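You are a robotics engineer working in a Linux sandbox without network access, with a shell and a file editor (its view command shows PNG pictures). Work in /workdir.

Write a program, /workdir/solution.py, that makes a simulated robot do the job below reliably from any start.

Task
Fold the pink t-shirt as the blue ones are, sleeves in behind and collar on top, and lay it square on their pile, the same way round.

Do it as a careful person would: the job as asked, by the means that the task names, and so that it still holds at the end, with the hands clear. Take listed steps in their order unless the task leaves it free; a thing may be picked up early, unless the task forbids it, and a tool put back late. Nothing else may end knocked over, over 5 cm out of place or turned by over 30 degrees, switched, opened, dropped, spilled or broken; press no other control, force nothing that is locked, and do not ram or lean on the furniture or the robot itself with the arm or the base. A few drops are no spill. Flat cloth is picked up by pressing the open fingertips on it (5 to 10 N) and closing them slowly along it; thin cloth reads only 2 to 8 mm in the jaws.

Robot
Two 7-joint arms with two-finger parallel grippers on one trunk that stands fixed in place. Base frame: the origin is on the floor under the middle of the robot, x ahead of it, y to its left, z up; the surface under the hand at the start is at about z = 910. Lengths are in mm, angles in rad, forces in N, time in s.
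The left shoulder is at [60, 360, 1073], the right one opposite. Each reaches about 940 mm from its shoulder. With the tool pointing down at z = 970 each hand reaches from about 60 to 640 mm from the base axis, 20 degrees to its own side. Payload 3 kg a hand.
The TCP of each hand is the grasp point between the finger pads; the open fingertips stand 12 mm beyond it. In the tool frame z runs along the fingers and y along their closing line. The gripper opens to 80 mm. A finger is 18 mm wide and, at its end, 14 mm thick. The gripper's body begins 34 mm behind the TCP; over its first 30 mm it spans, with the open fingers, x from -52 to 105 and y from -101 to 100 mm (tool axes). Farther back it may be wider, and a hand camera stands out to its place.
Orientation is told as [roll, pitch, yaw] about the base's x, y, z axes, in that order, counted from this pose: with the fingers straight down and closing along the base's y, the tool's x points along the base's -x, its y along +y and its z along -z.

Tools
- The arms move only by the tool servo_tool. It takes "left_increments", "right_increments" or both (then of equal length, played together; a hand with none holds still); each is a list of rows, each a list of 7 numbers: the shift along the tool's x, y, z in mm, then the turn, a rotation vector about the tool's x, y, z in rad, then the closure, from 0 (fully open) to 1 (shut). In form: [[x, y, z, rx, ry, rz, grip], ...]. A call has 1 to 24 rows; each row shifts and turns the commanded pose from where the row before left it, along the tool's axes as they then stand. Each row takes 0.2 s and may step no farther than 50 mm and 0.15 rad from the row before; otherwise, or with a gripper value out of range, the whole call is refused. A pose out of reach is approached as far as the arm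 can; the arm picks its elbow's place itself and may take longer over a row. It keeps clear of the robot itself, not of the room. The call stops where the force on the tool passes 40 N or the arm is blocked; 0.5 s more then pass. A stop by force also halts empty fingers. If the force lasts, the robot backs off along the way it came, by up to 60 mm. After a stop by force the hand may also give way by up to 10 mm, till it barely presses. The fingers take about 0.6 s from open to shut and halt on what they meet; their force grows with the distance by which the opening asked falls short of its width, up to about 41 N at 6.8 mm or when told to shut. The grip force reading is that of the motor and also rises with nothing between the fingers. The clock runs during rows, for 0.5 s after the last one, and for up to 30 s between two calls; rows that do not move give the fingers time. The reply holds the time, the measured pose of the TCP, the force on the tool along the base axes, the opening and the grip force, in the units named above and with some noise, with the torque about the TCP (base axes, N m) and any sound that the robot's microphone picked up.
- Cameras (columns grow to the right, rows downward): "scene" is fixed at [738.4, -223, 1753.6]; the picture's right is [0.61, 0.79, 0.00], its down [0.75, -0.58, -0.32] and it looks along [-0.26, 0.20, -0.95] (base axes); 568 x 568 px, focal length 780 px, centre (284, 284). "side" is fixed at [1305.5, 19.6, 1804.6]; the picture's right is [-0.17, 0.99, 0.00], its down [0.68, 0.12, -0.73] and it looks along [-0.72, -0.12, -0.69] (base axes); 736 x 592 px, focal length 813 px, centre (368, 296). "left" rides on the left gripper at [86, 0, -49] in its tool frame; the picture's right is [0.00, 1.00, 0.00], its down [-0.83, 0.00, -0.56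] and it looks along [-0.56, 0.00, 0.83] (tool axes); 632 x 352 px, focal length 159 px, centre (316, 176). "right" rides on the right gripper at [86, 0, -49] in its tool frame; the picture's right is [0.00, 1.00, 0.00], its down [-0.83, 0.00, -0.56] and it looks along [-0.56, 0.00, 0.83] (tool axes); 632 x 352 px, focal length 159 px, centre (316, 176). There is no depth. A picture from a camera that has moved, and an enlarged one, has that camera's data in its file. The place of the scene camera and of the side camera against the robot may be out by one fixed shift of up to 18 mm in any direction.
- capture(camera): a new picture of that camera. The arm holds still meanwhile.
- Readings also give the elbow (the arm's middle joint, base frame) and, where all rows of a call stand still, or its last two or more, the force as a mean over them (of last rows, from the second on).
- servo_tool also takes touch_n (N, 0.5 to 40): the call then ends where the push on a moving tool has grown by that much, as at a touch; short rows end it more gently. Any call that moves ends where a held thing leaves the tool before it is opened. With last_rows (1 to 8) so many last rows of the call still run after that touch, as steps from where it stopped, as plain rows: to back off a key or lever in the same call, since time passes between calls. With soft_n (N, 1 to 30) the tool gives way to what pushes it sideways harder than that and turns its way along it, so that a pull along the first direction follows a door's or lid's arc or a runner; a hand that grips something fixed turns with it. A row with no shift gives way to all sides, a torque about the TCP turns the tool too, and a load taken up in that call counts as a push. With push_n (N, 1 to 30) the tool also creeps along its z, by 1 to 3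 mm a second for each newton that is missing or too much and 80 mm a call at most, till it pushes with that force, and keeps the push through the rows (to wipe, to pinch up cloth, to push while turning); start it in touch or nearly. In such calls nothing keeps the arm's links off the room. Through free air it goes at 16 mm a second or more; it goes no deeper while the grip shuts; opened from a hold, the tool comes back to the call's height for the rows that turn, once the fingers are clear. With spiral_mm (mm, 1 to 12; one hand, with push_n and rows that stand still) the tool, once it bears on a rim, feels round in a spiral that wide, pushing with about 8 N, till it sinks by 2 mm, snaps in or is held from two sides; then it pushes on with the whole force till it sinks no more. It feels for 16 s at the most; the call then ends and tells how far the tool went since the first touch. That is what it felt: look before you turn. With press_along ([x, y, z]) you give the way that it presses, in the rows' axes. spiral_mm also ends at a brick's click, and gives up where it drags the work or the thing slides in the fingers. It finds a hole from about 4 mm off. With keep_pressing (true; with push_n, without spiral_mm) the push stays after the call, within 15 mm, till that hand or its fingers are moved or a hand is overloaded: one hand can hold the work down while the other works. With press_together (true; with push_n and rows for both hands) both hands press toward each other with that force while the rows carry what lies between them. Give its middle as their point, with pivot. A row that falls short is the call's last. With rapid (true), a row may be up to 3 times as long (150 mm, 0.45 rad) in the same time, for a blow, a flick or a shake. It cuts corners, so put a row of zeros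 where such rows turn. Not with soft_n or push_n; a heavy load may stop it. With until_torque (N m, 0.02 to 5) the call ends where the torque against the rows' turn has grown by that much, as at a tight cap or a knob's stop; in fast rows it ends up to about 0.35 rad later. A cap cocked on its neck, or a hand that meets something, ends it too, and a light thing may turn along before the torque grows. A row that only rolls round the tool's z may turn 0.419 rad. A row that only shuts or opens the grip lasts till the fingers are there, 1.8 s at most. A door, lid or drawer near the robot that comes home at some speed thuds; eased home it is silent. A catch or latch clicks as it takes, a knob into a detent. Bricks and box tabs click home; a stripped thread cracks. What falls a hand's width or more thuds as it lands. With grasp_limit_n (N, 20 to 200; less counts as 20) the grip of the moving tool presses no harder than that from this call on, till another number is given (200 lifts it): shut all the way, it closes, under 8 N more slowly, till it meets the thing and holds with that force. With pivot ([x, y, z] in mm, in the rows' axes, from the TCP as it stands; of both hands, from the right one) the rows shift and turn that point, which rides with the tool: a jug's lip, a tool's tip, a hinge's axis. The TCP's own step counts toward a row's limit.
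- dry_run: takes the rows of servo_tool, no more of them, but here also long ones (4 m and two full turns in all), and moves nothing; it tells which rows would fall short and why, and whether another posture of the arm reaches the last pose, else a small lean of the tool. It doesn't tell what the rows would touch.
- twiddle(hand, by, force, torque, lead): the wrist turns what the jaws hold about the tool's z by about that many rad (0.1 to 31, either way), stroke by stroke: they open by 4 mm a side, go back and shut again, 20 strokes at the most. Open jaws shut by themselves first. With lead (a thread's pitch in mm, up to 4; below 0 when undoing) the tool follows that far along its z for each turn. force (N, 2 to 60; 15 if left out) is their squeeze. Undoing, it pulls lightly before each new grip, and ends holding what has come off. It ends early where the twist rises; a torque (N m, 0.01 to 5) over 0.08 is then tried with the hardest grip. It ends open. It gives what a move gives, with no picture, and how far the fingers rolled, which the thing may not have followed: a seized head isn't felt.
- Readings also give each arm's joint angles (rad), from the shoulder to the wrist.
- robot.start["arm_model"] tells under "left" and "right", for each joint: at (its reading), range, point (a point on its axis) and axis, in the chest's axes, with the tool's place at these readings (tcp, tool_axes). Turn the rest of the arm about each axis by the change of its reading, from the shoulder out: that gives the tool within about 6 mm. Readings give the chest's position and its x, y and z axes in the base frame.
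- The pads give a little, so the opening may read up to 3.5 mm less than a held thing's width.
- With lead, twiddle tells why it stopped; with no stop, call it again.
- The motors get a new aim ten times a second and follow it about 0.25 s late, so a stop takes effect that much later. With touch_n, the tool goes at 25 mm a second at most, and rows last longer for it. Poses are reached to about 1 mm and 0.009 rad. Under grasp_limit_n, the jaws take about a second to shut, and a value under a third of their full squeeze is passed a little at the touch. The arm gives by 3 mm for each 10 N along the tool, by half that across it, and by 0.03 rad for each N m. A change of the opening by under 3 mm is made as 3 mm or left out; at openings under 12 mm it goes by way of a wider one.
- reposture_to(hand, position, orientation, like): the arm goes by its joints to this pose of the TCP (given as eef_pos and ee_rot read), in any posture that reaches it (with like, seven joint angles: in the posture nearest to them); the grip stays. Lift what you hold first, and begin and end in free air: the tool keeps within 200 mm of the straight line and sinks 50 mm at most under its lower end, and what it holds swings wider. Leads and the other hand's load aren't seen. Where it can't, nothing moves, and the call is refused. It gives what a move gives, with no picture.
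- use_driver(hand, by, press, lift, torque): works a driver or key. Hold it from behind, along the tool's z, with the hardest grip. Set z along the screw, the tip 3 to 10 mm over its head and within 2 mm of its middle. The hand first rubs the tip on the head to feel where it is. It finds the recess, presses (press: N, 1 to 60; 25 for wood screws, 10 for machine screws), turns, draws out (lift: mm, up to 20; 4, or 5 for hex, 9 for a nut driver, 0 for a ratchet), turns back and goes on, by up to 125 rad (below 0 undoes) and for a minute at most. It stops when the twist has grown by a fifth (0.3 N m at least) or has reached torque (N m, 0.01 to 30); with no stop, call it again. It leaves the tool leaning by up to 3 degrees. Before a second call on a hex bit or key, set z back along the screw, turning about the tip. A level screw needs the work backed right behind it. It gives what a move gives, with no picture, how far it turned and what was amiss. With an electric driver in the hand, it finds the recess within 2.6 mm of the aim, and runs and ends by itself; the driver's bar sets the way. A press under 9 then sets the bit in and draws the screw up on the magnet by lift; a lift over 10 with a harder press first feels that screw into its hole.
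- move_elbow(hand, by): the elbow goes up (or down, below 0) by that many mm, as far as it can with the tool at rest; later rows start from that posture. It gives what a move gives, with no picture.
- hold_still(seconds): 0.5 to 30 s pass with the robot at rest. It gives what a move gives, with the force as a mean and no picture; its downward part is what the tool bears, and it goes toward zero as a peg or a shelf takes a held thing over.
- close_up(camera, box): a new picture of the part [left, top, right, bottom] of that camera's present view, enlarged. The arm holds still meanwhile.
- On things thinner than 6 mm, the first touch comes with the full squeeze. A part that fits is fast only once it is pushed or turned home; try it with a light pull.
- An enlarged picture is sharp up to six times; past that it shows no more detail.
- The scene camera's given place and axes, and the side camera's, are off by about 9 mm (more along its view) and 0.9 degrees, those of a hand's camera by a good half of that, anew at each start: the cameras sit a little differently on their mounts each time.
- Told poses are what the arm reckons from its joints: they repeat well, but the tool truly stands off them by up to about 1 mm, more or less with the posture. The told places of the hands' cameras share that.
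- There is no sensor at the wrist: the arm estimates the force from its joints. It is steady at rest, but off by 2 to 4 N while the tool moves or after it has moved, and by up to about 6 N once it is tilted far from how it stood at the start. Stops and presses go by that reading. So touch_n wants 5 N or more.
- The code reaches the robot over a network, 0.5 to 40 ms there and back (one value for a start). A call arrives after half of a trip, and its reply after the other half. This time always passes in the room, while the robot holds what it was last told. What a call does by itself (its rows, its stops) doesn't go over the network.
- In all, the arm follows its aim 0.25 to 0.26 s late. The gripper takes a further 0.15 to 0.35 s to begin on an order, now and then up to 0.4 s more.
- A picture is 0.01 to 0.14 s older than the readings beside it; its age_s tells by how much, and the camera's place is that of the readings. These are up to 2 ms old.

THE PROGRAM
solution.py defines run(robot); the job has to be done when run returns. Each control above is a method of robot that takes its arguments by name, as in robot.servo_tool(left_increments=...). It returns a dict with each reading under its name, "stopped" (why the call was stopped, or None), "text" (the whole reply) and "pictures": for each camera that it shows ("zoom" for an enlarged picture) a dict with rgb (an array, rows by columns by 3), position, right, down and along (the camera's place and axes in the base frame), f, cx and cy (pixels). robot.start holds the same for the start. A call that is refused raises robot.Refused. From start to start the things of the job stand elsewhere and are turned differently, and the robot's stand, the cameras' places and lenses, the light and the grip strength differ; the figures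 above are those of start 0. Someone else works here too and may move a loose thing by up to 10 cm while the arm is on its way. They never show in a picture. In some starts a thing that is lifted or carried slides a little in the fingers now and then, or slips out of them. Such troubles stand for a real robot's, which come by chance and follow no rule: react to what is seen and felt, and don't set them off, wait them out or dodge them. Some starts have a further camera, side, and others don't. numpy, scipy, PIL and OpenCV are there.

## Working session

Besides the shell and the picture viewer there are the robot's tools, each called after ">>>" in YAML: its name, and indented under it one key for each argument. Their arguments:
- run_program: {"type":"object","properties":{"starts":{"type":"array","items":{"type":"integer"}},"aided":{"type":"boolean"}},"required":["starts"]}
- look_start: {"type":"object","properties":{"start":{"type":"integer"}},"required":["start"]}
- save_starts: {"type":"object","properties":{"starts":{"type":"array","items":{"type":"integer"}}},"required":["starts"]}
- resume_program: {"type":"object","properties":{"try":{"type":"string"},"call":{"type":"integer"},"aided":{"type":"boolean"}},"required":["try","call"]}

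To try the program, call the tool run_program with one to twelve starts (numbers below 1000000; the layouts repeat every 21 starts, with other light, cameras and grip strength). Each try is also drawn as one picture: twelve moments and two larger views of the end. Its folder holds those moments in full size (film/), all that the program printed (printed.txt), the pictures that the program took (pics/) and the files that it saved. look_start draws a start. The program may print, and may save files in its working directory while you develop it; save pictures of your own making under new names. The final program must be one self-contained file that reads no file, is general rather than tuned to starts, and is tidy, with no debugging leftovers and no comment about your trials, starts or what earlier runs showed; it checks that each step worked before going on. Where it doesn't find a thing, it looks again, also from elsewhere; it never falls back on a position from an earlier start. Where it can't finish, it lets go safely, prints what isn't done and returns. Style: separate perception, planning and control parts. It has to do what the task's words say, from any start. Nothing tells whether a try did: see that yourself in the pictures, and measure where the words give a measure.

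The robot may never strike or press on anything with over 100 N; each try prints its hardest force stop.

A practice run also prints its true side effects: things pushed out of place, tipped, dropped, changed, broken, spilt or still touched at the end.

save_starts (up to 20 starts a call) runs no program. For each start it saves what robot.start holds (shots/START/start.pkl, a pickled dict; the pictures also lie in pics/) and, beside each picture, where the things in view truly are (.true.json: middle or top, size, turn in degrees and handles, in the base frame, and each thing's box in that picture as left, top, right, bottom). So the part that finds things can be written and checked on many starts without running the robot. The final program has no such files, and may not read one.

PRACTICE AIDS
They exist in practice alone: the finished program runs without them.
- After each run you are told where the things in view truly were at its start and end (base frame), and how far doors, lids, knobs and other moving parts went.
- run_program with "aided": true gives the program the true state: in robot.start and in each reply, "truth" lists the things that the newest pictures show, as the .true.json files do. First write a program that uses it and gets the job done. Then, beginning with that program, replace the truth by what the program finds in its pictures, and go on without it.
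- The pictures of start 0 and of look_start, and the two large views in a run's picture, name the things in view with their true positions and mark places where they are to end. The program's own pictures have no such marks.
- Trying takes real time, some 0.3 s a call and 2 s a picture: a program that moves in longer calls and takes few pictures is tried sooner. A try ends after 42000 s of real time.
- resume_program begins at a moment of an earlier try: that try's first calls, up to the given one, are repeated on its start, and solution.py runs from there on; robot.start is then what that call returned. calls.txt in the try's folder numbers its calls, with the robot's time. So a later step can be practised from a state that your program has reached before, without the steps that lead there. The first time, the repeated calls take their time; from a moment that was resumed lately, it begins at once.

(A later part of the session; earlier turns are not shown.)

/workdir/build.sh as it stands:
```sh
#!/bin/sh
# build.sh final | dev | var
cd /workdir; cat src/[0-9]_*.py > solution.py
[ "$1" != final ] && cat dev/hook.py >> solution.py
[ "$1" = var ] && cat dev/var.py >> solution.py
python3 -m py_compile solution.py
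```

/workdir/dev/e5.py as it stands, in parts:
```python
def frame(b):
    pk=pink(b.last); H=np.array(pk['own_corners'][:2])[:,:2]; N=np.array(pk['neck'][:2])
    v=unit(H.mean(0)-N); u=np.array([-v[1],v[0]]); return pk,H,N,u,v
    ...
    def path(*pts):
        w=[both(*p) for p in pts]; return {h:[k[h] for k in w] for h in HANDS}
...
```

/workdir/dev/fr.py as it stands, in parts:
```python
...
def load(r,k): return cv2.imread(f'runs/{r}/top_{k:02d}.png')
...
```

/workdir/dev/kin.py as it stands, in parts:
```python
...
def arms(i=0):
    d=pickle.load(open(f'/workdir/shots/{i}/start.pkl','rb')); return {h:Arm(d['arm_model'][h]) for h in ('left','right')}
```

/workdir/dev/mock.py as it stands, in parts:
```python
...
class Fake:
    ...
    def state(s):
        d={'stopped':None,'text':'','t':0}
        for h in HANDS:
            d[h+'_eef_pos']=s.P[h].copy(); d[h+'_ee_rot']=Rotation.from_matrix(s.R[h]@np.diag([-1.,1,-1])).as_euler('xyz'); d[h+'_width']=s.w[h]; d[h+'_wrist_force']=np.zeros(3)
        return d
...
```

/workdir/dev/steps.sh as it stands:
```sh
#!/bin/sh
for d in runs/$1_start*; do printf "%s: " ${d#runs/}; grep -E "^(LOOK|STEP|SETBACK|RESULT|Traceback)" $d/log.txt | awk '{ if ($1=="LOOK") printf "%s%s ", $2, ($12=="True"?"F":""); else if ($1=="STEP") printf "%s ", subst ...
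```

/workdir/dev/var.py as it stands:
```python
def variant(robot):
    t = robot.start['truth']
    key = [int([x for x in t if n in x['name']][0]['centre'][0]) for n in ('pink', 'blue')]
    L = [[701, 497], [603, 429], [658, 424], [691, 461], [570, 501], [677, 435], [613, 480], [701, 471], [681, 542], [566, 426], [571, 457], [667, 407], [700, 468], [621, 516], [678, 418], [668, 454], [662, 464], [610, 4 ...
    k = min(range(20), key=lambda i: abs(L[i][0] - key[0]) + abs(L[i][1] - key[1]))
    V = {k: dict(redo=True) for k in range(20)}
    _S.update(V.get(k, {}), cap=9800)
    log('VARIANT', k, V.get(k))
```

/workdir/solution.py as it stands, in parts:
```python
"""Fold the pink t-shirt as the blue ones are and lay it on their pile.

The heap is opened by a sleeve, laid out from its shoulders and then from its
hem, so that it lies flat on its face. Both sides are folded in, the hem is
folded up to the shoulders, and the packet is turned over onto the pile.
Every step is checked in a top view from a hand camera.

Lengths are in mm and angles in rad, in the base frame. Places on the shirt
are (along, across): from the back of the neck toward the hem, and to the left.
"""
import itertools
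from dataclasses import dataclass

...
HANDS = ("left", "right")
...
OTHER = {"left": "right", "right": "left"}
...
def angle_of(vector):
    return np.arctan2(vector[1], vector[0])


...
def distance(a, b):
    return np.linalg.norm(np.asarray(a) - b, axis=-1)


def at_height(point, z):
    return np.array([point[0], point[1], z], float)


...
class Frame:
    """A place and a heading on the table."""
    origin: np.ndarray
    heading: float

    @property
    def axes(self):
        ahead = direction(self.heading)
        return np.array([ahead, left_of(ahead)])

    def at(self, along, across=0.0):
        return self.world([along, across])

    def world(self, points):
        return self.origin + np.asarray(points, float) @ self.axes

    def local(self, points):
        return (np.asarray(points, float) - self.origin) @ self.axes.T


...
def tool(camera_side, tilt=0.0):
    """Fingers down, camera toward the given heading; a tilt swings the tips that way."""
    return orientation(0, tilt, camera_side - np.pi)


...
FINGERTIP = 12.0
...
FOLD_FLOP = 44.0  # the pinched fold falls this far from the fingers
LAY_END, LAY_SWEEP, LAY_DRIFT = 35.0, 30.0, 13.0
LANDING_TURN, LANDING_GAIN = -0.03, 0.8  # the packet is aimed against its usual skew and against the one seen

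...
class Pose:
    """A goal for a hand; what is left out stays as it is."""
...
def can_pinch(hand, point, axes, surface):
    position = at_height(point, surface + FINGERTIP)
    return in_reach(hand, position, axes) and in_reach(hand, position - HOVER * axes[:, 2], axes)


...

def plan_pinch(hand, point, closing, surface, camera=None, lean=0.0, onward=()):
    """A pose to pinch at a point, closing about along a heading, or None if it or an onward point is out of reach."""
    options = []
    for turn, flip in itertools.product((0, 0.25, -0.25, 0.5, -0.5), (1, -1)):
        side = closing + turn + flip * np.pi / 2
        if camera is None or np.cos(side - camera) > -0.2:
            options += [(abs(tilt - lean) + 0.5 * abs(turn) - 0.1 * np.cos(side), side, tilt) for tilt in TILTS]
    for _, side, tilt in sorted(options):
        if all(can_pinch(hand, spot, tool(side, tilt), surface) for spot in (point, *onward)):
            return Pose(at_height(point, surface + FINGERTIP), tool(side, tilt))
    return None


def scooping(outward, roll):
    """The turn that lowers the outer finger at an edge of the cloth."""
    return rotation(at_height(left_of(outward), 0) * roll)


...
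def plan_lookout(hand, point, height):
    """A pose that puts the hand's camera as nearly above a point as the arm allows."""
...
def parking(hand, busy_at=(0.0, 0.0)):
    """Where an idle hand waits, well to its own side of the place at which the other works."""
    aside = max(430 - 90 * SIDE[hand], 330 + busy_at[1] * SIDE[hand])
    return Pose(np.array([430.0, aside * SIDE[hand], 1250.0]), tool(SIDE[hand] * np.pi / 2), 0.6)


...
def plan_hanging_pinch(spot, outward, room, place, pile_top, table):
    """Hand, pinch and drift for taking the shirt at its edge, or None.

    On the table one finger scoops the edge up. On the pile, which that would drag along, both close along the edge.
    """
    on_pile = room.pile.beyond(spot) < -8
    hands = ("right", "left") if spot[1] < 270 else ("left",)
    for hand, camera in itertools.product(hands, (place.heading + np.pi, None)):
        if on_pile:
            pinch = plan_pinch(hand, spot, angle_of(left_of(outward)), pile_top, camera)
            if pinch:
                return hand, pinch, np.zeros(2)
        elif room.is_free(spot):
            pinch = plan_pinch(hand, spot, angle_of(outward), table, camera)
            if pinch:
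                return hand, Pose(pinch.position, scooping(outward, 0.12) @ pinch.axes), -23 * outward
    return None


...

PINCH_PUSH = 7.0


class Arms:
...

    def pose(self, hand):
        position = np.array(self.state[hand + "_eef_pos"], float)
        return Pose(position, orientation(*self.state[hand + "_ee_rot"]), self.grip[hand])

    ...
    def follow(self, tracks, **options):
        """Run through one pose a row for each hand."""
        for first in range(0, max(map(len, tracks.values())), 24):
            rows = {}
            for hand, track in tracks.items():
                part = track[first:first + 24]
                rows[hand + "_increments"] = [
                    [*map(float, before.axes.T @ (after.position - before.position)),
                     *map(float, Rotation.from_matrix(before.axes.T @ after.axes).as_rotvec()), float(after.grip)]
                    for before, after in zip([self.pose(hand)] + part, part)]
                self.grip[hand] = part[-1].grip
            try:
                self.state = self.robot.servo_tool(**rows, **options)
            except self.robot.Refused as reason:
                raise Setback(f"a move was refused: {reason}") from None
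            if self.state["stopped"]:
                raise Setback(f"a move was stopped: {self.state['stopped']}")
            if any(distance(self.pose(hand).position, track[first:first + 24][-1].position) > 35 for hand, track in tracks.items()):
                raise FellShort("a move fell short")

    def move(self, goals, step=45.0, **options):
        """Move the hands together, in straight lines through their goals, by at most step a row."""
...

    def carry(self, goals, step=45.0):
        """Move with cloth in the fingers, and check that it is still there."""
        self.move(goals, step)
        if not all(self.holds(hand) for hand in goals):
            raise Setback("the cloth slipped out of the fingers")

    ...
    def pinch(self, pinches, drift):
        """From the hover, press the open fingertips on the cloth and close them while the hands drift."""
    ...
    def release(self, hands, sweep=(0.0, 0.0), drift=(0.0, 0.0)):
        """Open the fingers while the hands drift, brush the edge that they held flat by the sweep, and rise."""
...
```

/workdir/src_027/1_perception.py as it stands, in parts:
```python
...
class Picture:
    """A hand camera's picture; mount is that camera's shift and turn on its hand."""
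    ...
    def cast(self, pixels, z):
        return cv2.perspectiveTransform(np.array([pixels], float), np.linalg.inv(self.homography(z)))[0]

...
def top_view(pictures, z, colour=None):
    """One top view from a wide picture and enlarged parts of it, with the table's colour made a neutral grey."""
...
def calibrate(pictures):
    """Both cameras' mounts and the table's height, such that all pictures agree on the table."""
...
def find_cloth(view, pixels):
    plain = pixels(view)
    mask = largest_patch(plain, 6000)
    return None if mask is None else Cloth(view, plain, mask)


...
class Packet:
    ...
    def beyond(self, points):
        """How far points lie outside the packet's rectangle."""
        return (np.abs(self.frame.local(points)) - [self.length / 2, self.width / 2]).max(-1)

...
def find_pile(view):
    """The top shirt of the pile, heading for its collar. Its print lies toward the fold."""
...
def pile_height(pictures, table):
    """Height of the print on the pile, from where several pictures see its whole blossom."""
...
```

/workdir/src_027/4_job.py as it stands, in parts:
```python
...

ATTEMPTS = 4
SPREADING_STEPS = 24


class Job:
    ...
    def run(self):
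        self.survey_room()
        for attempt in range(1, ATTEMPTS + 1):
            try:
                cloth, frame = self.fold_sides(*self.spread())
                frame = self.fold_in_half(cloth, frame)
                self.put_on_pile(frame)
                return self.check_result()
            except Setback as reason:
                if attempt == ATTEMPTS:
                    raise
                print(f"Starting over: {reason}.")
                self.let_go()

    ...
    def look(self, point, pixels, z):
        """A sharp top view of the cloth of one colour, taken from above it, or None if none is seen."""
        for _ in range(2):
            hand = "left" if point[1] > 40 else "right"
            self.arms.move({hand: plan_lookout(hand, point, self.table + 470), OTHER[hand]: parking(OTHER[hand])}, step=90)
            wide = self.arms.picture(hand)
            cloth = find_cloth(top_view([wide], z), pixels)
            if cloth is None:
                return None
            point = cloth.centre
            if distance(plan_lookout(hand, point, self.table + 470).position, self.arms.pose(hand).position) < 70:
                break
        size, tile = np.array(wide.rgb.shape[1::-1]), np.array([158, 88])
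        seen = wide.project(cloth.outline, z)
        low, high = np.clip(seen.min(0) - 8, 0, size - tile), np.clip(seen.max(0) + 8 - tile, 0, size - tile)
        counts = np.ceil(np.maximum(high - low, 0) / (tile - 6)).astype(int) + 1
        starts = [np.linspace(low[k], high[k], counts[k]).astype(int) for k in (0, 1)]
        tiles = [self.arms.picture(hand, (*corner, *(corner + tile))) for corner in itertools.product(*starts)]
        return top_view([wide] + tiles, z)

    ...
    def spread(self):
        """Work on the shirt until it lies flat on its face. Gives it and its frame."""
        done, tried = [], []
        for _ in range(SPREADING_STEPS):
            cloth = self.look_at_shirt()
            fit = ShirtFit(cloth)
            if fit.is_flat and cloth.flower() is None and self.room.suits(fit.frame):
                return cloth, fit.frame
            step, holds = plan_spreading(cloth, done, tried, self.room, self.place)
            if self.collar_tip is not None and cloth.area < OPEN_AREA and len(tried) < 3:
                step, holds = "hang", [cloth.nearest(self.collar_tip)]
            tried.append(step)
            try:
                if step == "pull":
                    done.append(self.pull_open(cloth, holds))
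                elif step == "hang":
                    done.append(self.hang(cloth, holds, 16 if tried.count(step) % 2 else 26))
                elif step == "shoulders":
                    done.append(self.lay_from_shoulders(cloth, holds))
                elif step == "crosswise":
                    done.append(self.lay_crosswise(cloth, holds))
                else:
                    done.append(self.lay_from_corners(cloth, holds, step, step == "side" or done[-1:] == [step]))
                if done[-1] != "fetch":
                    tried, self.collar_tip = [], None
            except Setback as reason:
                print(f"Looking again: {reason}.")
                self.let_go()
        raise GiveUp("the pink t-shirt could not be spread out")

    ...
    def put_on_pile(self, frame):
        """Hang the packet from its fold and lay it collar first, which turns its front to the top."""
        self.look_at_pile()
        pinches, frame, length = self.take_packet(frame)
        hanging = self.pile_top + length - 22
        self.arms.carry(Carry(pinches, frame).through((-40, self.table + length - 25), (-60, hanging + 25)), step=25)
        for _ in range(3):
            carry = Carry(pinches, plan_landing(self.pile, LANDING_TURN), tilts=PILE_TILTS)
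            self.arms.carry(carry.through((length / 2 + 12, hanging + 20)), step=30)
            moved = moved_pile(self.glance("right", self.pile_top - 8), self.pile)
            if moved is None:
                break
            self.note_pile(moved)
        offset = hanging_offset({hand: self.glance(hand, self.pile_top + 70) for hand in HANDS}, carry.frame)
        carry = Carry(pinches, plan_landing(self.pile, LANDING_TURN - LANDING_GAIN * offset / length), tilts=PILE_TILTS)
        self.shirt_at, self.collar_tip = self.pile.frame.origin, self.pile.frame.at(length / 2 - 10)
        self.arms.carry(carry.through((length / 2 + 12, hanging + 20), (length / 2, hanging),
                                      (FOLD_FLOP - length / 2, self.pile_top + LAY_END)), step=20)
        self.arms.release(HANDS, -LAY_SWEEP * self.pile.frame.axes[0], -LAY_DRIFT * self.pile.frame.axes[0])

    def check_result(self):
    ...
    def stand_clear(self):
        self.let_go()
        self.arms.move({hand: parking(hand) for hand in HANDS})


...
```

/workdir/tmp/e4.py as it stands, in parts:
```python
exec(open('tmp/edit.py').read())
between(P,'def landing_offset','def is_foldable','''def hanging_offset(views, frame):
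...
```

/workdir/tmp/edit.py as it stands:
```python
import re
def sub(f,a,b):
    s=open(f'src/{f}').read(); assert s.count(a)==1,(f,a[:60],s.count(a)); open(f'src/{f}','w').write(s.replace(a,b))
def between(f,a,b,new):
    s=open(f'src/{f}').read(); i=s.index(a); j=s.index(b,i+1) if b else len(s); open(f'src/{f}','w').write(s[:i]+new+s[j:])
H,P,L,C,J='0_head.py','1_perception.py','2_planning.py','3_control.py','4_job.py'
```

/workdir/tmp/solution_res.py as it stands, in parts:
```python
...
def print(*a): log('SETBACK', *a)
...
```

```bash
cd /workdir && python3 - <<'EOF'
exec(open('tmp/edit.py').read())
between(H,'"""Fold the pink','import itertools','''"""Fold the pink t-shirt as the blue ones are and lay it on their pile.

The heap is opened by a sleeve, laid out from its shoulders and then from its
hem, so that it lies flat on its face. Both sides and sleeves are folded in,
the hem is folded up to the shoulders, and the packet is turned over onto the
pile. Every step is checked in a top view from a hand camera. A shirt that does
not lie neatly on the pile is taken off by its collar and folded anew.

Lengths are in mm and angles in rad, in the base frame. Places on the shirt
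are (along, across): from the back of the neck toward the hem, and to the left.
"""
''')
sub(L,"LAY_END, LAY_SWEEP, LAY_DRIFT = 35.0, 30.0, 13.0\n","LAY_HEIGHT = 35.0  # the fold is let go this far above the pile\n")
sub(L,"""def plan_pinch(hand, point, closing, surface, camera=None, lean=0.0, onward=()):""","""def plan_pinch(hand, point, closing, surface, camera=None, lean=0.0, scoop=np.eye(3), onward=()):""")
sub(L,"""        if all(can_pinch(hand, spot, tool(side, tilt), surface) for spot in (point, *onward)):
            return Pose(at_height(point, surface + FINGERTIP), tool(side, tilt))
""","""        axes = scoop @ tool(side, tilt)
        if all(can_pinch(hand, spot, axes, surface) for spot in (point, *onward)):
            return Pose(at_height(point, surface + FINGERTIP), axes)
""")
sub(L,"""            pinch = plan_pinch(hand, spot, angle_of(outward), table, camera)
            if pinch:
                return hand, Pose(pinch.position, scooping(outward, 0.12) @ pinch.axes), -23 * outward
""","""            pinch = plan_pinch(hand, spot, angle_of(outward), table, camera, scoop=scooping(outward, 0.12))
            if pinch:
                return hand, pinch, -23 * outward
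""")
sub(C,"""    def pose(self, hand):
""","""    @property
    def time(self):
        return self.state["t"]

    def pose(self, hand):
""")
sub(C,"""    def carry(self, goals, step=45.0):
""","""    def travel(self, goals):
        \"\"\"Move the empty hands through free air. An arm that is caught at a joint's end is freed first.\"\"\"
        try:
            self.move(goals, step=90)
        except FellShort:
            for hand, goal in goals.items():
                if distance(self.pose(hand).position, goal.position) > LAG:
                    self.reset_posture(hand)
            self.move(goals, step=90)

    def reset_posture(self, hand):
        start = self.robot.start
        try:
            self.state = self.robot.reposture_to(hand=hand, position=start[hand + "_eef_pos"],
                                                 orientation=start[hand + "_ee_rot"], like=start[hand + "_joint angles"])
        except self.robot.Refused as reason:
            print(f"The {hand} arm keeps its posture: {reason}.")

    def carry(self, goals, step=45.0):
""")
sub(C,"PINCH_PUSH = 7.0\n","PINCH_PUSH = 7.0\nLAG = 35.0  # a hand that ends farther from its goal has fallen short\n")
sub(C,"""            if any(distance(self.pose(hand).position, track[first:first + 24][-1].position) > 35 for hand, track in tracks.items()):
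""","""            if any(distance(self.pose(hand).position, track[:first + 24][-1].position) > LAG for hand, track in tracks.items()):
""")
sub(J,"ATTEMPTS = 4\nSPREADING_STEPS = 24\n","ATTEMPTS = 4\nLAST_ATTEMPT, TIME_LIMIT = 1100.0, 1400.0  # s; no attempt begins after the first, no spreading step after the second\n")
sub(J,"if attempt == ATTEMPTS:","if attempt == ATTEMPTS or self.arms.time > LAST_ATTEMPT:")
sub(J,"        for _ in range(SPREADING_STEPS):\n","        while self.arms.time < TIME_LIMIT:\n")
sub(J,"""self.arms.move({hand: plan_lookout(hand, point, self.table + 470), OTHER[hand]: parking(OTHER[hand])}, step=90)""","""self.arms.travel({hand: plan_lookout(hand, point, self.table + 470), OTHER[hand]: parking(OTHER[hand])})""")
sub(J,"self.pile_top + LAY_END)), step=20)","self.pile_top + LAY_HEIGHT)), step=20)")
sub(J,"""        self.arms.release(HANDS, -LAY_SWEEP * self.pile.frame.axes[0], -LAY_DRIFT * self.pile.frame.axes[0])
""","""        # Drifting back as they open keeps the far fingers from pushing a pleat into the top.
        self.arms.release(HANDS, sweep=-30 * self.pile.frame.axes[0], drift=-13 * self.pile.frame.axes[0])
""")
sub(J,"""        self.arms.move({hand: parking(hand) for hand in HANDS})""","""        self.arms.travel({hand: parking(hand) for hand in HANDS})""")
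EOF
./build.sh final && head -14 solution.py && cat dev/mock.py | head -60; dev/steps.sh 026
```

```text
"""Fold the pink t-shirt as the blue ones are and lay it on their pile.

The heap is opened by a sleeve, laid out from its shoulders and then from its
hem, so that it lies flat on its face. Both sides and sleeves are folded in,
the hem is folded up to the shoulders, and the packet is turned over onto the
pile. Every step is checked in a top view from a hand camera. A shirt that does
not lie neatly on the pile is taken off by its collar and folded anew.

Lengths are in mm and angles in rad, in the base frame. Places on the shirt
are (along, across): from the back of the neck toward the hem, and to the left.
"""
import itertools
from dataclasses import dataclass

"""Kinematic stand-in: replays stored top views to catch coding errors. mock.py RUN look,look,... [TUNE overrides]"""
import sys,pickle,os,re
src=''.join(open(f'/workdir/src/{n}').read() for n in sorted(os.listdir('/workdir/src')) if n[0].isdigit())
exec(src)
def top_view(*a): return np.zeros(MAP_SHAPE+(3,),'f4')
Cloth.is_still_at=lambda *a:True
def log(*a): pass
class Fake:
    class Refused(Exception): pass
    def __init__(s):
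        s.P={'left':np.array([430.,340,1250]),'right':np.array([430.,-520,1250])}; s.R={h:tool(SIDE[h]*np.pi/2) for h in HANDS}; s.w={h:80. for h in HANDS}; s.start=s.state(); s.rows=0; s.bad=set()
    def state(s):
        d={'stopped':None,'text':'','t':0}
        for h in HANDS:
            d[h+'_eef_pos']=s.P[h].copy(); d[h+'_ee_rot']=Rotation.from_matrix(s.R[h]@np.diag([-1.,1,-1])).as_euler('xyz'); d[h+'_width']=s.w[h]; d[h+'_wrist_force']=np.zeros(3)
        return d
    def hold_still(s,seconds): return s.state()
    def servo_tool(s,left_increments=None,right_increments=None,rapid=False,**k):
        assert not(left_increments and right_increments) or len(left_increments)==len(right_increments)
        for h,rows in(('left',left_increments),('right',right_increments)):
            for r in rows or []:
                assert len(rows)<=24 and np.linalg.norm(r[:3])<=50*(3 if rapid else 1) and np.linalg.norm(r[3:6])<=.15*(3 if rapid else 1) and 0<=r[6]<=1,r
                s.P[h]=s.P[h]+s.R[h]@r[:3]; s.R[h]=s.R[h]@rotation(r[3:6]); s.w[h]=max(3,80*(1-r[6]))
                if not in_reach(h,s.P[h],s.R[h]): s.bad.add((h,tuple(np.int_(s.P[h]/50)*50),int(posture(h,s.P[h],s.R[h])[0])))
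            if rows and 'push_n' in k: s.P[h][2]=926
        s.rows+=len(left_increments or right_increments)
        if VERBOSE: print(sys._getframe(3).f_code.co_name,sys._getframe(4).f_code.co_name,*[f'{h[0]} {np.int_(s.P[h])} z{s.R[h][:,2].round(2)}' for h in HANDS])
        return s.state()
VERBOSE=os.environ.get('V')
def setup(run,looks):
    job=Job(Fake()); d=pickle.load(open(f'/workdir/runs/{run}/top_{looks[0]:02d}.pkl','rb')); it=iter(looks)
    def survey():
        job.table,job.pile_top=d['table'],d['top']; job.table_colours=dict(left=0,right=0); job.pile=Packet(Frame(*d['pile'][:2]),*d['pile'][2:4],np.array([-48.,0])); job.arms.picture=lambda h:None; job.place=Frame(*d['place'])
        job.room=Room(Frame(np.array([job.pile.corners()[:,0].min()-10,0]),0.),job.pile,np.zeros(MAP_SHAPE,bool))
    job.survey_room=survey; job.look_at_pile=lambda:None
    job.look_at_shirt=lambda z=None:find_cloth(cv2.imread(f'/workdir/runs/{run}/top_{next(it):02d}.png')[...,::-1].astype('f4'),pink_pixels)
    return job
if __name__=='__main__':
    for o in sys.argv[3:] or ['']:
        if o: globals().update(eval(f'dict({o})'))
        job=setup(sys.argv[1],list(map(int,sys.argv[2].split(','))))
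        try: job.run(); job.stand_clear()
        except (GiveUp,Setback,StopIteration) as e: print('ended',repr(e))
        print(o,'rows',job.arms.robot.rows,'out of reach',sorted(job.arms.robot.bad)[:4])
026_start64: 1 pu 2 sh 3 he 4F 5 6 7 8 [good] [Starting over: FORCED.] 9 ha 10 si 11 si 12 he 13 cr 14 he 15 he 16 sh 17 he 18F 19 20 21 22 [good] [The pink t-shirt is folded and lies on the pile.] 
026_start65: 1 pu 2 sh 3 sh 4 he 5F 6 7 8 [Starting over: the sides do not lie straight.] 9 ha 10 si 11 si 12 sh 13 he 14 cr 15 he 16 he 17 he 18 sh 19 he 20F 21 22 23 24 [good] [Starting over: FORCED.] 25 ha 26 si [Not done: wall cap.] 
026_start66: 1 pu 2 sh 3 sh 4 he 5F 6 7 8 9 [good] [Starting over: FORCED.] 10 ha 11 pu 12 pu 13 ha 14 si 15 he 16 ha 17 si 18 si 19 si 20 ha 21 si 22 sh 23 sh 24F [Not done: wall cap.] 
026_start67: 1 pu 2 sh 3 sh 4 he 5 sh 6 sh 7 he 8F 9 10 11 12 13 [good] [Starting over: FORCED.] 14 ha 15 si 16 si 17 si 18 he 19 sh 20F 21 22 [Looking again: a move fell short.] 23 [Looking again: a move fell short.] 24 25 26 27 28 [the shirt lies on the pile, but it is not square on the pile a] [Starting over: the shirt lies on the pile, but it is not squar] 29 ha 30 si 31 he 32 sh [Not done: wall cap.] 
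026_start68: 1 pu 2 sh 3 sh 4 he 5F 6 7 8 [Looking again: the fingers hold only the top layer.] 9 10 11 [Looking again: the fingers hold only the top layer.] 12 13 14 [good] [Starting over: FORCED.] 15 ha 16 si 17 si 18 ha 19 si 20 sh 21 he 22 he 23 si 24 ha 25 si 26 he 27 si 28 he 29 ha 30 si 31 sh 32 sh 33 he [Not done: wall cap.] 
026_start69: 1 pu 2 sh 3 he 4F 5 6 7 8 9 [good] [Starting over: FORCED.] 10 ha [Looking again: the fingers closed on nothing.] 11 ha 12 ha 13 si 14 he 15 cr 16 si 17 ha 18 ha 19 si 20 ha 21 si 22 he 23 si 24 ha 25 si [Not done: wall cap.] 
026_start70: 1 pu 2 sh 3 sh 4 he 5F 6 7 8 9 [the shirt lies on the pile, but its size is not that of the ot] [Starting over: the shirt lies on the pile, but its size is not] 10 ha 11 si 12 si 13 si 14 he 15 ha 16 si 17 si 18 ha [Looking again: a move fell short.] [Starting over: a move fell short.] [Starting over: a move fell short.] [Not done: a move fell short.] [The hands could not be moved clear: a move fell short.] 
026_start71: 1 pu 2 sh 3 sh 4 he 5F 6 7 8 9 [the shirt lies on the pile, but it is creased] [Starting over: the shirt lies on the pile, but it is creased.] 10 ha 11 si 12 he 13 si 14 he 15 sh 16 he 17 si 18 he 19 si 20 sh 21 he 22 cr 23 he 24 he 25 he 26 si 27 he [Not done: wall cap.] 
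026_start72: 1 pu 2 sh 3 he 4F 5 6 7 8 9 [good] [Starting over: FORCED.] 10 ha 11 si 12 si 13 si 14 he 15 he 16 he 17 si 18 he 19 sh 20F 21 22 23 24 [the shirt lies on the pile, but it is not square on the pile] [Starting over: the shirt lies on the pile, but it is not squar] 25 ha [Not done: wall cap.] 
026_start73: 1 pu 2 sh 3 he 4F 5 6 7 8 [good] [Starting over: FORCED.] 9 ha 10 si 11 si 12 he 13 he 14 sh 15F 16 17 18 19 [good] [The pink t-shirt is folded and lies on the pile.] 
026_start74: 1 pu 2 sh 3 he 4F 5 6 [Looking again: the fingers hold only the top layer.] 7 8 9 10 [the shirt lies on the pile, but it is not square on the pile a] [Starting over: the shirt lies on the pile, but it is not squar] 11 ha 12 si 13 si 14 sh 15F 16 17 18 19 [good] [The pink t-shirt is folded and lies on the pile.] 
026_start75: 1 pu 2 sh 3 sh 4 he 5F 6 7 8 9 [good] [Starting over: FORCED.] 10 ha 11 si 12 si 13 si 14 ha 15 si 16 he 17 sh 18F 19 20 21 22 23 [good] [The pink t-shirt is folded and lies on the pile.] 
```

```bash
cd /workdir && timeout 500 python3 dev/mock.py 019_start27 1,2,3,4,5,6,7,8 "" && python3 - <<'EOF'
import pickle,glob
s=pickle.load(open(sorted(glob.glob('/workdir/shots/*/start.pkl'))[0],'rb')); print([k for k in s if k not in('pictures',)], s['t'], type(s['left_eef_pos']))
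EOF
./build.sh final; grep -c "" solution.py; grep -n "open(\|truth" solution.py
```

```text
 rows 478 out of reach [('right', (np.int64(750), np.int64(-150), np.int64(1000)), 705)]
['stopped', 'text', 't', 'left_eef_pos', 'left_ee_rot', 'left_wrist_force', 'left_torque', 'left_width', 'left_grip_force', 'left_joint angles', 'left_elbow', 'right_eef_pos', 'right_ee_rot', 'right_wrist_force', 'right_torque', 'right_width', 'right_grip_force', 'right_joint angles', 'right_elbow', 'chest position', 'chest axes', 'arm_model'] 0.0 <class 'list'>
1571
1286:    def pull_open(self, cloth, corners):
1399:                    done.append(self.pull_open(cloth, holds))
```

>>> run_program:
  starts: [76,77,78,79,80,81,82,83,84,85,86,87]

```text
start 76: the program ran to its end; ended at 478 s after 286 calls; force stops 0; side effects: none; picture: runs/030_start76/film.png
truly, at the start (base frame, mm): pink t-shirt middle [621.0, -148.0, 944.0], its own corners (two of the hem, then the upper outer ends) [[560.0, -165.0, 912.0], [612.0, -144.0, 911.0], [681.0, -229.0, 911.0], [559.0, -91.0, 911.0]], the middle of its top edge [711.0, -139.0, 911.0], 20% lying open; folded blue t-shirt middle [516.0, 101.0, 941.0], turned -83.0 degrees; folded blue t-shirt middle [527.0, 111.0, 920.0], turned -85.0 degrees; scrap cardboard sheet middle [950.0, -50.0, 912.0], turned 94.0 degrees
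truly, at the end (base frame, mm): pink t-shirt middle [502.0, 98.0, 967.0], its own corners (two of the hem, then the upper outer ends) [[568.0, 162.0, 959.0], [580.0, 40.0, 961.0], [528.0, 71.0, 969.0], [527.0, 149.0, 979.0]], the middle of its top edge [619.0, 103.0, 953.0], 28% lying open; folded blue t-shirt middle [512.0, 101.0, 941.0], turned -83.0 degrees; folded blue t-shirt middle [524.0, 111.0, 920.0], turned -85.0 degrees
Starting over: the sides do not lie straight.
The pink t-shirt is folded and lies on the pile.

start 77: the program ran to its end; ended at 239 s after 153 calls; force stops 0; side effects: none; picture: runs/030_start77/film.png
truly, at the start (base frame, mm): pink t-shirt middle [678.0, -72.0, 944.0], its own corners (two of the hem, then the upper outer ends) [[614.0, -74.0, 912.0], [670.0, -66.0, 911.0], [717.0, -165.0, 911.0], [630.0, -3.0, 911.0]], the middle of its top edge [768.0, -84.0, 911.0], 20% lying open; folded blue t-shirt middle [419.0, 215.0, 941.0], turned -89.0 degrees; folded blue t-shirt middle [429.0, 219.0, 920.0], turned -91.0 degrees
truly, at the end (base frame, mm): pink t-shirt middle [400.0, 211.0, 968.0], its own corners (two of the hem, then the upper outer ends) [[485.0, 250.0, 962.0], [453.0, 145.0, 954.0], [453.0, 127.0, 953.0], [432.0, 205.0, 968.0]], the middle of its top edge [523.0, 226.0, 953.0], 31% lying open; folded blue t-shirt middle [416.0, 215.0, 941.0], turned -89.0 degrees; folded blue t-shirt middle [426.0, 219.0, 920.0], turned -91.0 degrees
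The pink t-shirt is folded and lies on the pile.

start 78: the program ran to its end; ended at 252 s after 171 calls; force stops 0; side effects: none; picture: runs/030_start78/film.png
truly, at the start (base frame, mm): pink t-shirt middle [668.0, -75.0, 944.0], its own corners (two of the hem, then the upper outer ends) [[605.0, -84.0, 912.0], [660.0, -70.0, 911.0], [718.0, -163.0, 911.0], [614.0, -11.0, 911.0]], the middle of its top edge [759.0, -77.0, 911.0], 20% lying open; folded blue t-shirt middle [454.0, 205.0, 941.0], turned -85.0 degrees; folded blue t-shirt middle [466.0, 213.0, 920.0], turned -88.0 degrees
truly, at the end (base frame, mm): pink t-shirt middle [444.0, 203.0, 967.0], its own corners (two of the hem, then the upper outer ends) [[499.0, 253.0, 962.0], [524.0, 151.0, 959.0], [474.0, 216.0, 960.0], [472.0, 186.0, 980.0]], the middle of its top edge [562.0, 212.0, 953.0], 28% lying open; folded blue t-shirt middle [454.0, 205.0, 941.0], turned -85.0 degrees; folded blue t-shirt middle [466.0, 213.0, 920.0], turned -88.0 degrees
The pink t-shirt is folded and lies on the pile.

start 79: the program ran to its end; ended at 650 s after 395 calls; force stops 0; side effects: none; picture: runs/030_start79/film.png
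truly, at the start (base frame, mm): pink t-shirt middle [662.0, 26.0, 944.0], its own corners (two of the hem, then the upper outer ends) [[600.0, 14.0, 912.0], [654.0, 30.0, 911.0], [716.0, -60.0, 911.0], [605.0, 87.0, 911.0]], the middle of its top edge [753.0, 28.0, 911.0], 20% lying open; folded blue t-shirt middle [464.0, 306.0, 941.0], turned -91.0 degrees; folded blue t-shirt middle [474.0, 308.0, 920.0], turned -93.0 degrees
truly, at the end (base frame, mm): pink t-shirt middle [443.0, 301.0, 966.0], its own corners (two of the hem, then the upper outer ends) [[524.0, 331.0, 959.0], [521.0, 239.0, 960.0], [483.0, 323.0, 973.0], [474.0, 282.0, 978.0]], the middle of its top edge [558.0, 298.0, 953.0], 29% lying open; folded blue t-shirt middle [459.0, 306.0, 941.0], turned -91.0 degrees; folded blue t-shirt middle [469.0, 308.0, 920.0], turned -94.0 degrees
The pink t-shirt is folded and lies on the pile.

start 80: the program ran to its end; ended at 227 s after 158 calls; force stops 0; side effects: none; picture: runs/030_start80/film.png
truly, at the start (base frame, mm): pink t-shirt middle [610.0, -28.0, 944.0], its own corners (two of the hem, then the upper outer ends) [[550.0, -50.0, 912.0], [601.0, -25.0, 911.0], [676.0, -104.0, 911.0], [543.0, 23.0, 911.0]], the middle of its top edge [699.0, -12.0, 911.0], 20% lying open; folded blue t-shirt middle [458.0, 254.0, 941.0], turned -92.0 degrees; folded blue t-shirt middle [468.0, 255.0, 920.0], turned -95.0 degrees
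truly, at the end (base frame, mm): pink t-shirt middle [432.0, 252.0, 966.0], its own corners (two of the hem, then the upper outer ends) [[507.0, 287.0, 963.0], [498.0, 185.0, 967.0], [466.0, 180.0, 974.0], [432.0, 275.0, 958.0]], the middle of its top edge [553.0, 248.0, 953.0], 30% lying open; folded blue t-shirt middle [452.0, 255.0, 941.0], turned -92.0 degrees; folded blue t-shirt middle [462.0, 257.0, 920.0], turned -94.0 degrees
The pink t-shirt is folded and lies on the pile.

start 81: the program ran to its end; ended at 230 s after 152 calls; force stops 0; side effects: none; picture: runs/030_start81/film.png
truly, at the start (base frame, mm): pink t-shirt middle [717.0, -72.0, 944.0], its own corners (two of the hem, then the upper outer ends) [[655.0, -60.0, 912.0], [711.0, -65.0, 911.0], [736.0, -172.0, 911.0], [686.0, 6.0, 911.0]], the middle of its top edge [802.0, -104.0, 911.0], 20% lying open; folded blue t-shirt middle [536.0, 206.0, 941.0], turned -87.0 degrees; folded blue t-shirt middle [547.0, 211.0, 920.0], turned -90.0 degrees
truly, at the end (base frame, mm): pink t-shirt middle [516.0, 208.0, 966.0], its own corners (two of the hem, then the upper outer ends) [[596.0, 241.0, 963.0], [592.0, 135.0, 961.0], [546.0, 195.0, 956.0], [532.0, 258.0, 971.0]], the middle of its top edge [635.0, 219.0, 953.0], 29% lying open; folded blue t-shirt middle [535.0, 206.0, 941.0], turned -87.0 degrees; folded blue t-shirt middle [546.0, 212.0, 920.0], turned -90.0 degrees
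The pink t-shirt is folded and lies on the pile.

start 82: the program ran to its end; ended at 288 s after 192 calls; force stops 0; side effects: none; picture: runs/030_start82/film.png
truly, at the start (base frame, mm): pink t-shirt middle [626.0, -71.0, 944.0], its own corners (two of the hem, then the upper outer ends) [[563.0, -61.0, 912.0], [620.0, -64.0, 911.0], [647.0, -170.0, 911.0], [594.0, 6.0, 911.0]], the middle of its top edge [712.0, -101.0, 911.0], 20% lying open; folded blue t-shirt middle [458.0, 195.0, 941.0], turned -88.0 degrees; folded blue t-shirt middle [469.0, 200.0, 920.0], turned -90.0 degrees
truly, at the end (base frame, mm): pink t-shirt middle [440.0, 194.0, 967.0], its own corners (two of the hem, then the upper outer ends) [[509.0, 240.0, 962.0], [509.0, 157.0, 963.0], [468.0, 188.0, 957.0], [476.0, 278.0, 970.0]], the middle of its top edge [564.0, 190.0, 953.0], 30% lying open; folded blue t-shirt middle [458.0, 195.0, 941.0], turned -88.0 degrees; folded blue t-shirt middle [469.0, 200.0, 920.0], turned -90.0 degrees
The pink t-shirt is folded and lies on the pile.

start 83: the program ran to its end; ended at 229 s after 148 calls; force stops 0; side effects: none; picture: runs/030_start83/film.png
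truly, at the start (base frame, mm): pink t-shirt middle [580.0, -168.0, 944.0], its own corners (two of the hem, then the upper outer ends) [[521.0, -192.0, 912.0], [570.0, -166.0, 911.0], [649.0, -242.0, 911.0], [511.0, -119.0, 911.0]], the middle of its top edge [668.0, -149.0, 911.0], 20% lying open; folded blue t-shirt middle [479.0, 104.0, 941.0], turned -90.0 degrees; folded blue t-shirt middle [489.0, 107.0, 920.0], turned -92.0 degrees
truly, at the end (base frame, mm): pink t-shirt middle [450.0, 101.0, 966.0], its own corners (two of the hem, then the upper outer ends) [[543.0, 141.0, 955.0], [518.0, 55.0, 963.0], [486.0, 27.0, 972.0], [476.0, 156.0, 974.0]], the middle of its top edge [565.0, 100.0, 953.0], 26% lying open; folded blue t-shirt middle [477.0, 104.0, 941.0], turned -90.0 degrees; folded blue t-shirt middle [488.0, 107.0, 920.0], turned -92.0 degrees
The pink t-shirt is folded and lies on the pile.

start 84: the program ran to its end; ended at 994 s after 660 calls; force stops 0; side effects: none; picture: runs/030_start84/film.png
truly, at the start (base frame, mm): pink t-shirt middle [701.0, -168.0, 944.0], its own corners (two of the hem, then the upper outer ends) [[637.0, -171.0, 912.0], [693.0, -163.0, 911.0], [741.0, -261.0, 911.0], [653.0, -99.0, 911.0]], the middle of its top edge [791.0, -180.0, 911.0], 20% lying open; folded blue t-shirt middle [497.0, 97.0, 941.0], turned -83.0 degrees; folded blue t-shirt middle [509.0, 106.0, 920.0], turned -86.0 degrees
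truly, at the end (base frame, mm): pink t-shirt middle [467.0, 89.0, 967.0], its own corners (two of the hem, then the upper outer ends) [[537.0, 121.0, 959.0], [520.0, 29.0, 960.0], [502.0, 120.0, 967.0], [483.0, 95.0, 961.0]], the middle of its top edge [596.0, 88.0, 948.0], 30% lying open; folded blue t-shirt middle [476.0, 90.0, 941.0], turned -91.0 degrees; folded blue t-shirt middle [486.0, 92.0, 920.0], turned -93.0 degrees
Starting over: the shirt lies on the pile, but its collar is not on top in the middle.
Looking again: a move fell short.
Looking again: the pink t-shirt is not where it was seen.
Looking again: the pink t-shirt is not where it was seen.
Looking again: the cloth slipped out of the fingers.
Looking again: a move fell short.
The pink t-shirt is folded and lies on the pile.

start 85: the program ran to its end; ended at 224 s after 147 calls; force stops 0; side effects: none; picture: runs/030_start85/film.png
truly, at the start (base frame, mm): pink t-shirt middle [603.0, -62.0, 944.0], its own corners (two of the hem, then the upper outer ends) [[543.0, -40.0, 912.0], [598.0, -54.0, 911.0], [605.0, -163.0, 911.0], [585.0, 20.0, 911.0]], the middle of its top edge [682.0, -107.0, 911.0], 20% lying open; folded blue t-shirt middle [429.0, 201.0, 941.0], turned -96.0 degrees; folded blue t-shirt middle [439.0, 198.0, 920.0], turned -99.0 degrees
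truly, at the end (base frame, mm): pink t-shirt middle [414.0, 197.0, 966.0], its own corners (two of the hem, then the upper outer ends) [[507.0, 240.0, 956.0], [473.0, 134.0, 960.0], [433.0, 114.0, 967.0], [419.0, 207.0, 956.0]], the middle of its top edge [533.0, 182.0, 953.0], 29% lying open; folded blue t-shirt middle [424.0, 202.0, 941.0], turned -96.0 degrees; folded blue t-shirt middle [434.0, 199.0, 920.0], turned -99.0 degrees
The pink t-shirt is folded and lies on the pile.

start 86: the program ran to its end; ended at 806 s after 513 calls; force stops 0; side effects: none; picture: runs/030_start86/film.png
truly, at the start (base frame, mm): pink t-shirt middle [658.0, -101.0, 944.0], its own corners (two of the hem, then the upper outer ends) [[595.0, -93.0, 912.0], [651.0, -94.0, 911.0], [682.0, -199.0, 911.0], [622.0, -25.0, 911.0]], the middle of its top edge [745.0, -128.0, 911.0], 20% lying open; folded blue t-shirt middle [424.0, 166.0, 941.0], turned -88.0 degrees; folded blue t-shirt middle [434.0, 171.0, 920.0], turned -91.0 degrees
truly, at the end (base frame, mm): pink t-shirt middle [415.0, 165.0, 967.0], its own corners (two of the hem, then the upper outer ends) [[496.0, 210.0, 958.0], [483.0, 90.0, 955.0], [447.0, 196.0, 959.0], [434.0, 167.0, 967.0]], the middle of its top edge [536.0, 168.0, 949.0], 29% lying open; folded blue t-shirt middle [419.0, 167.0, 941.0], turned -88.0 degrees; folded blue t-shirt middle [429.0, 172.0, 920.0], turned -90.0 degrees
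Looking again: a move fell short.
Looking again: a move fell short.
Starting over: the sides do not lie straight.
The pink t-shirt is folded and lies on the pile.

start 87: the program ran to its end; ended at 557 s after 363 calls; force stops 0; side effects: none; picture: runs/030_start87/film.png
truly, at the start (base frame, mm): pink t-shirt middle [691.0, -59.0, 944.0], its own corners (two of the hem, then the upper outer ends) [[628.0, -65.0, 912.0], [683.0, -54.0, 911.0], [737.0, -150.0, 911.0], [640.0, 7.0, 911.0]], the middle of its top edge [782.0, -66.0, 911.0], 20% lying open; folded blue t-shirt middle [461.0, 197.0, 941.0], turned -88.0 degrees; folded blue t-shirt middle [471.0, 202.0, 920.0], turned -91.0 degrees
truly, at the end (base frame, mm): pink t-shirt middle [433.0, 200.0, 965.0], its own corners (two of the hem, then the upper outer ends) [[516.0, 247.0, 953.0], [506.0, 116.0, 959.0], [439.0, 194.0, 967.0], [454.0, 242.0, 965.0]], the middle of its top edge [555.0, 212.0, 953.0], 31% lying open; folded blue t-shirt middle [449.0, 197.0, 941.0], turned -88.0 degrees; folded blue t-shirt middle [460.0, 201.0, 920.0], turned -91.0 degrees
Looking again: the fingers hold only the top layer.
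Starting over: the shirt lies on the pile, but its collar is not on top in the middle.
The pink t-shirt is folded and lies on the pile.
```

```bash
cd /workdir; cp -r src src_030; cp solution.py tmp/solution_030.py; ls runs/030_start77 runs/030_start77/film; ls runs/030_start77/pics | head -30 | tr '\n' ' '; ls runs/030_start77/pics | wc -l; ls runs/030_start84/pics | wc -l; ls runs/030_start84/pics | tail -12 | tr '\n' ' '; tail -8 runs/030_start77/calls.txt; python3 -c "
from PIL import Image; import glob
for f in sorted(glob.glob('runs/030_start77/film/*'))+['runs/030_start77/film.png']: print(f,Image.open(f).size)"
```

```text
runs/030_start77:
calls.txt
film
film.png
pics
printed.txt
solution.py

runs/030_start77/film:
00_0s.png
01_20s.png
02_32s.png
03_52s.png
04_73s.png
05_85s.png
06_108s.png
07_123s.png
08_151s.png
09_180s.png
10_201s.png
11_239s.png
000_left.json 000_left.png 000_right.json 000_right.png 000_scene.json 000_scene.png 000_side.json 000_side.png 002_left.json 002_left.png 003_right.json 003_right.png 005_left.json 005_left.png 006_right.json 006_right.png 008_left.json 008_left.png 009_right.json 009_right.png 012_left.json 012_left.png 013_zoom.json 013_zoom.png 014_zoom.json 014_zoom.png 017_right.json 017_right.png 019_right.json 019_right.png 136
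590
706_right.json 706_right.png 707_left.json 707_left.png 708_right.json 708_right.png 712_left.json 712_left.png 713_zoom.json 713_zoom.png 714_zoom.json 714_zoom.png 146 227.7 s capture
147 232.5 s servo_tool
148 234.7 s servo_tool
149 236.8 s servo_tool
150 236.8 s capture
151 236.9 s close_up
152 237.0 s close_up
153 238.9 s servo_tool
runs/030_start77/film/00_0s.png (640, 400)
runs/030_start77/film/01_20s.png (640, 400)
runs/030_start77/film/02_32s.png (640, 400)
runs/030_start77/film/03_52s.png (640, 400)
runs/030_start77/film/04_73s.png (640, 400)
runs/030_start77/film/05_85s.png (640, 400)
runs/030_start77/film/06_108s.png (640, 400)
runs/030_start77/film/07_123s.png (640, 400)
runs/030_start77/film/08_151s.png (640, 400)
runs/030_start77/film/09_180s.png (640, 400)
runs/030_start77/film/10_201s.png (640, 400)
runs/030_start77/film/11_239s.png (640, 400)
runs/030_start77/film.png (1280, 1000)
```

View /workdir/runs/030_start83/film.png

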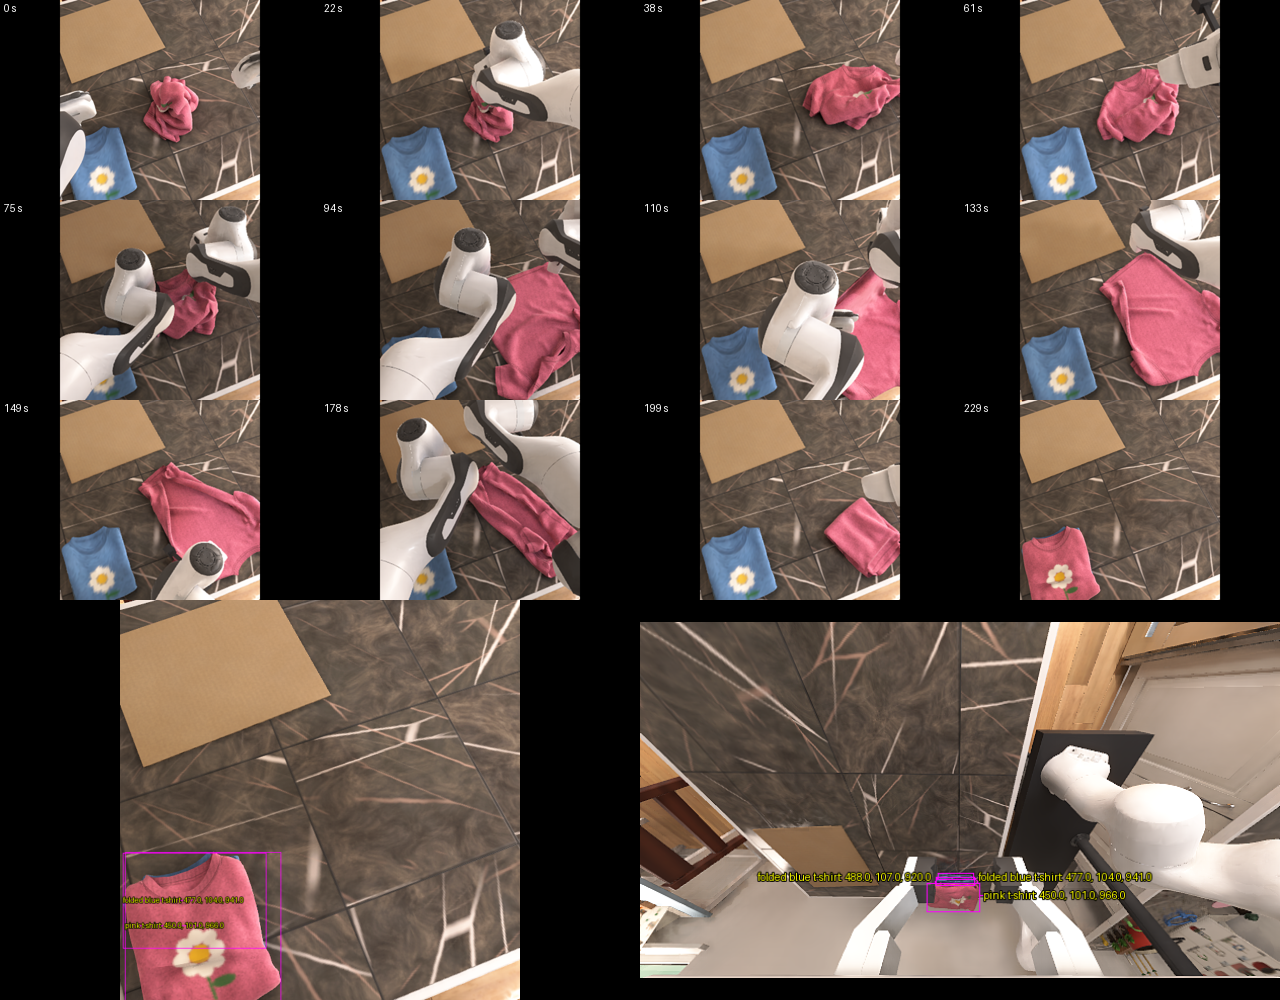

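```bash
cd /workdir && cat > dev/replay.py <<'EOF'
"""replay.py RUN: rebuild the top views of an unaided run from its pictures -> runs/.../top_NN.png (+pkl)"""
import sys,pickle,glob,json,os,re
from multiprocessing import Pool
exec(''.join(open(f'/workdir/src/{n}.py').read() for n in('0_head','1_perception')))
def load(f,hand,mount):
    d=json.load(open(f[:-4]+'.json')); d['rgb']=cv2.imread(f)[...,::-1].copy(); return Picture(hand,d,mount)
def one(d):
    cv2.setNumThreads(1)
    fs=sorted(f for f in glob.glob(d+'/pics/*.png') if re.search('_(left|right|zoom)',f))
    kind=lambda f:f[:-4].split('_')[-1]
    first=[load(f,kind(f),np.zeros(6)) for f in fs[:8]]
    mounts,table=calibrate(first); top=(pile_height(first,table) or table+35)+7
    groups=[]
    for f in fs[8:]:
        if kind(f)=='zoom': groups[-1].append(f)
        else: groups.append([f])
    k=0; pile=None
    for g in [g for g in groups if len(g)>1]:
        hand=kind(g[0]); ps=[load(f,hand,mounts[hand]) for f in g]
        mid=np.mean([p.cast([(p.rgb.shape[1]/2,p.rgb.shape[0]/2)],top)[0] for p in ps[1:]],0)
        v=top_view(ps,top-13); b=find_pile(v); c=find_cloth(v,pink_pixels)
        if b and 150<b.width<230 and 190<b.length<270 and distance(b.frame.origin,mid)<90 and (c is None or distance(c.centre,mid)>distance(b.frame.origin,mid)):
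            pile=b; continue
        on=c is not None and pile.beyond(c.centre)<0
        v=top_view(ps,top+14 if on else table+5); k+=1
        cv2.imwrite(f'{d}/top_{k:02d}.png',np.clip(v[...,::-1],0,255).astype('u1'))
        pickle.dump(dict(truth=None,pile=(pile.frame.origin,pile.frame.heading,pile.length,pile.width,pile.flower),call=int(os.path.basename(g[0])[:3]),table=table,top=top,mounts=mounts,on=on),open(f'{d}/top_{k:02d}.pkl','wb'))
    return d,k,round(table,1),round(top,1)
if __name__=='__main__':
    for r in Pool(6).imap(one,sorted(glob.glob(f'runs/{sys.argv[1]}_start*'))): print(*r)
EOF
nproc; timeout 570 python3 dev/replay.py 030; cat runs/030_start77/printed.txt
```

```text
2
The pink t-shirt is folded and lies on the pile.multiprocessing.pool.RemoteTraceback: 
"""
Traceback (most recent call last):
  File "/workdir/dev/replay.py", line 24, in one
    on=c is not None and pile.beyond(c.centre)<0
                         ^^^^^^^^^^^
AttributeError: 'NoneType' object has no attribute 'beyond'
"""

The above exception was the direct cause of the following exception:

Traceback (most recent call last):
  File "/workdir/dev/replay.py", line 30, in <module>
    for r in Pool(6).imap(one,sorted(glob.glob(f'runs/{sys.argv[1]}_start*'))): print(*r)
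             ~~~~~~~~~~~~^^^^^^^^^^^^^^^^^^^^^^^^^^^^^^^^^^^^^^^^^^^^^^^^^^^^^
AttributeError: 'NoneType' object has no attribute 'beyond'
```

```bash
cd /workdir && for s in 76 77 84; do ls runs/030_start$s/pics | grep png | head -16 | tr '\n' ' '; echo; ls runs/030_start$s/top_* 2>/dev/null | wc -l; done; head -16 runs/030_start76/calls.txt | tr '\n' ';'
```

```text
000_left.png 000_right.png 000_scene.png 000_side.png 002_left.png 003_right.png 005_left.png 006_right.png 009_left.png 010_right.png 013_left.png 015_left.png 016_zoom.png 017_zoom.png 020_right.png 021_zoom.png 
0
000_left.png 000_right.png 000_scene.png 000_side.png 002_left.png 003_right.png 005_left.png 006_right.png 008_left.png 009_right.png 012_left.png 013_zoom.png 014_zoom.png 017_right.png 019_right.png 020_zoom.png 
0
000_left.png 000_right.png 000_scene.png 000_side.png 002_left.png 003_right.png 005_left.png 006_right.png 009_left.png 010_right.png 013_left.png 015_left.png 016_zoom.png 017_zoom.png 020_right.png 022_right.png 
0
1 2.5 s servo_tool;2 2.5 s capture;3 2.6 s capture;4 4.3 s servo_tool;5 4.3 s capture;6 4.3 s capture;7 6.0 s servo_tool;8 6.1 s capture;9 6.1 s capture;10 12.1 s servo_tool;11 12.2 s capture;12 13.2 s servo_tool;13 13.2 s capture;14 13.4 s close_up;15 13.4 s close_up;16 18.4 s servo_tool;
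```

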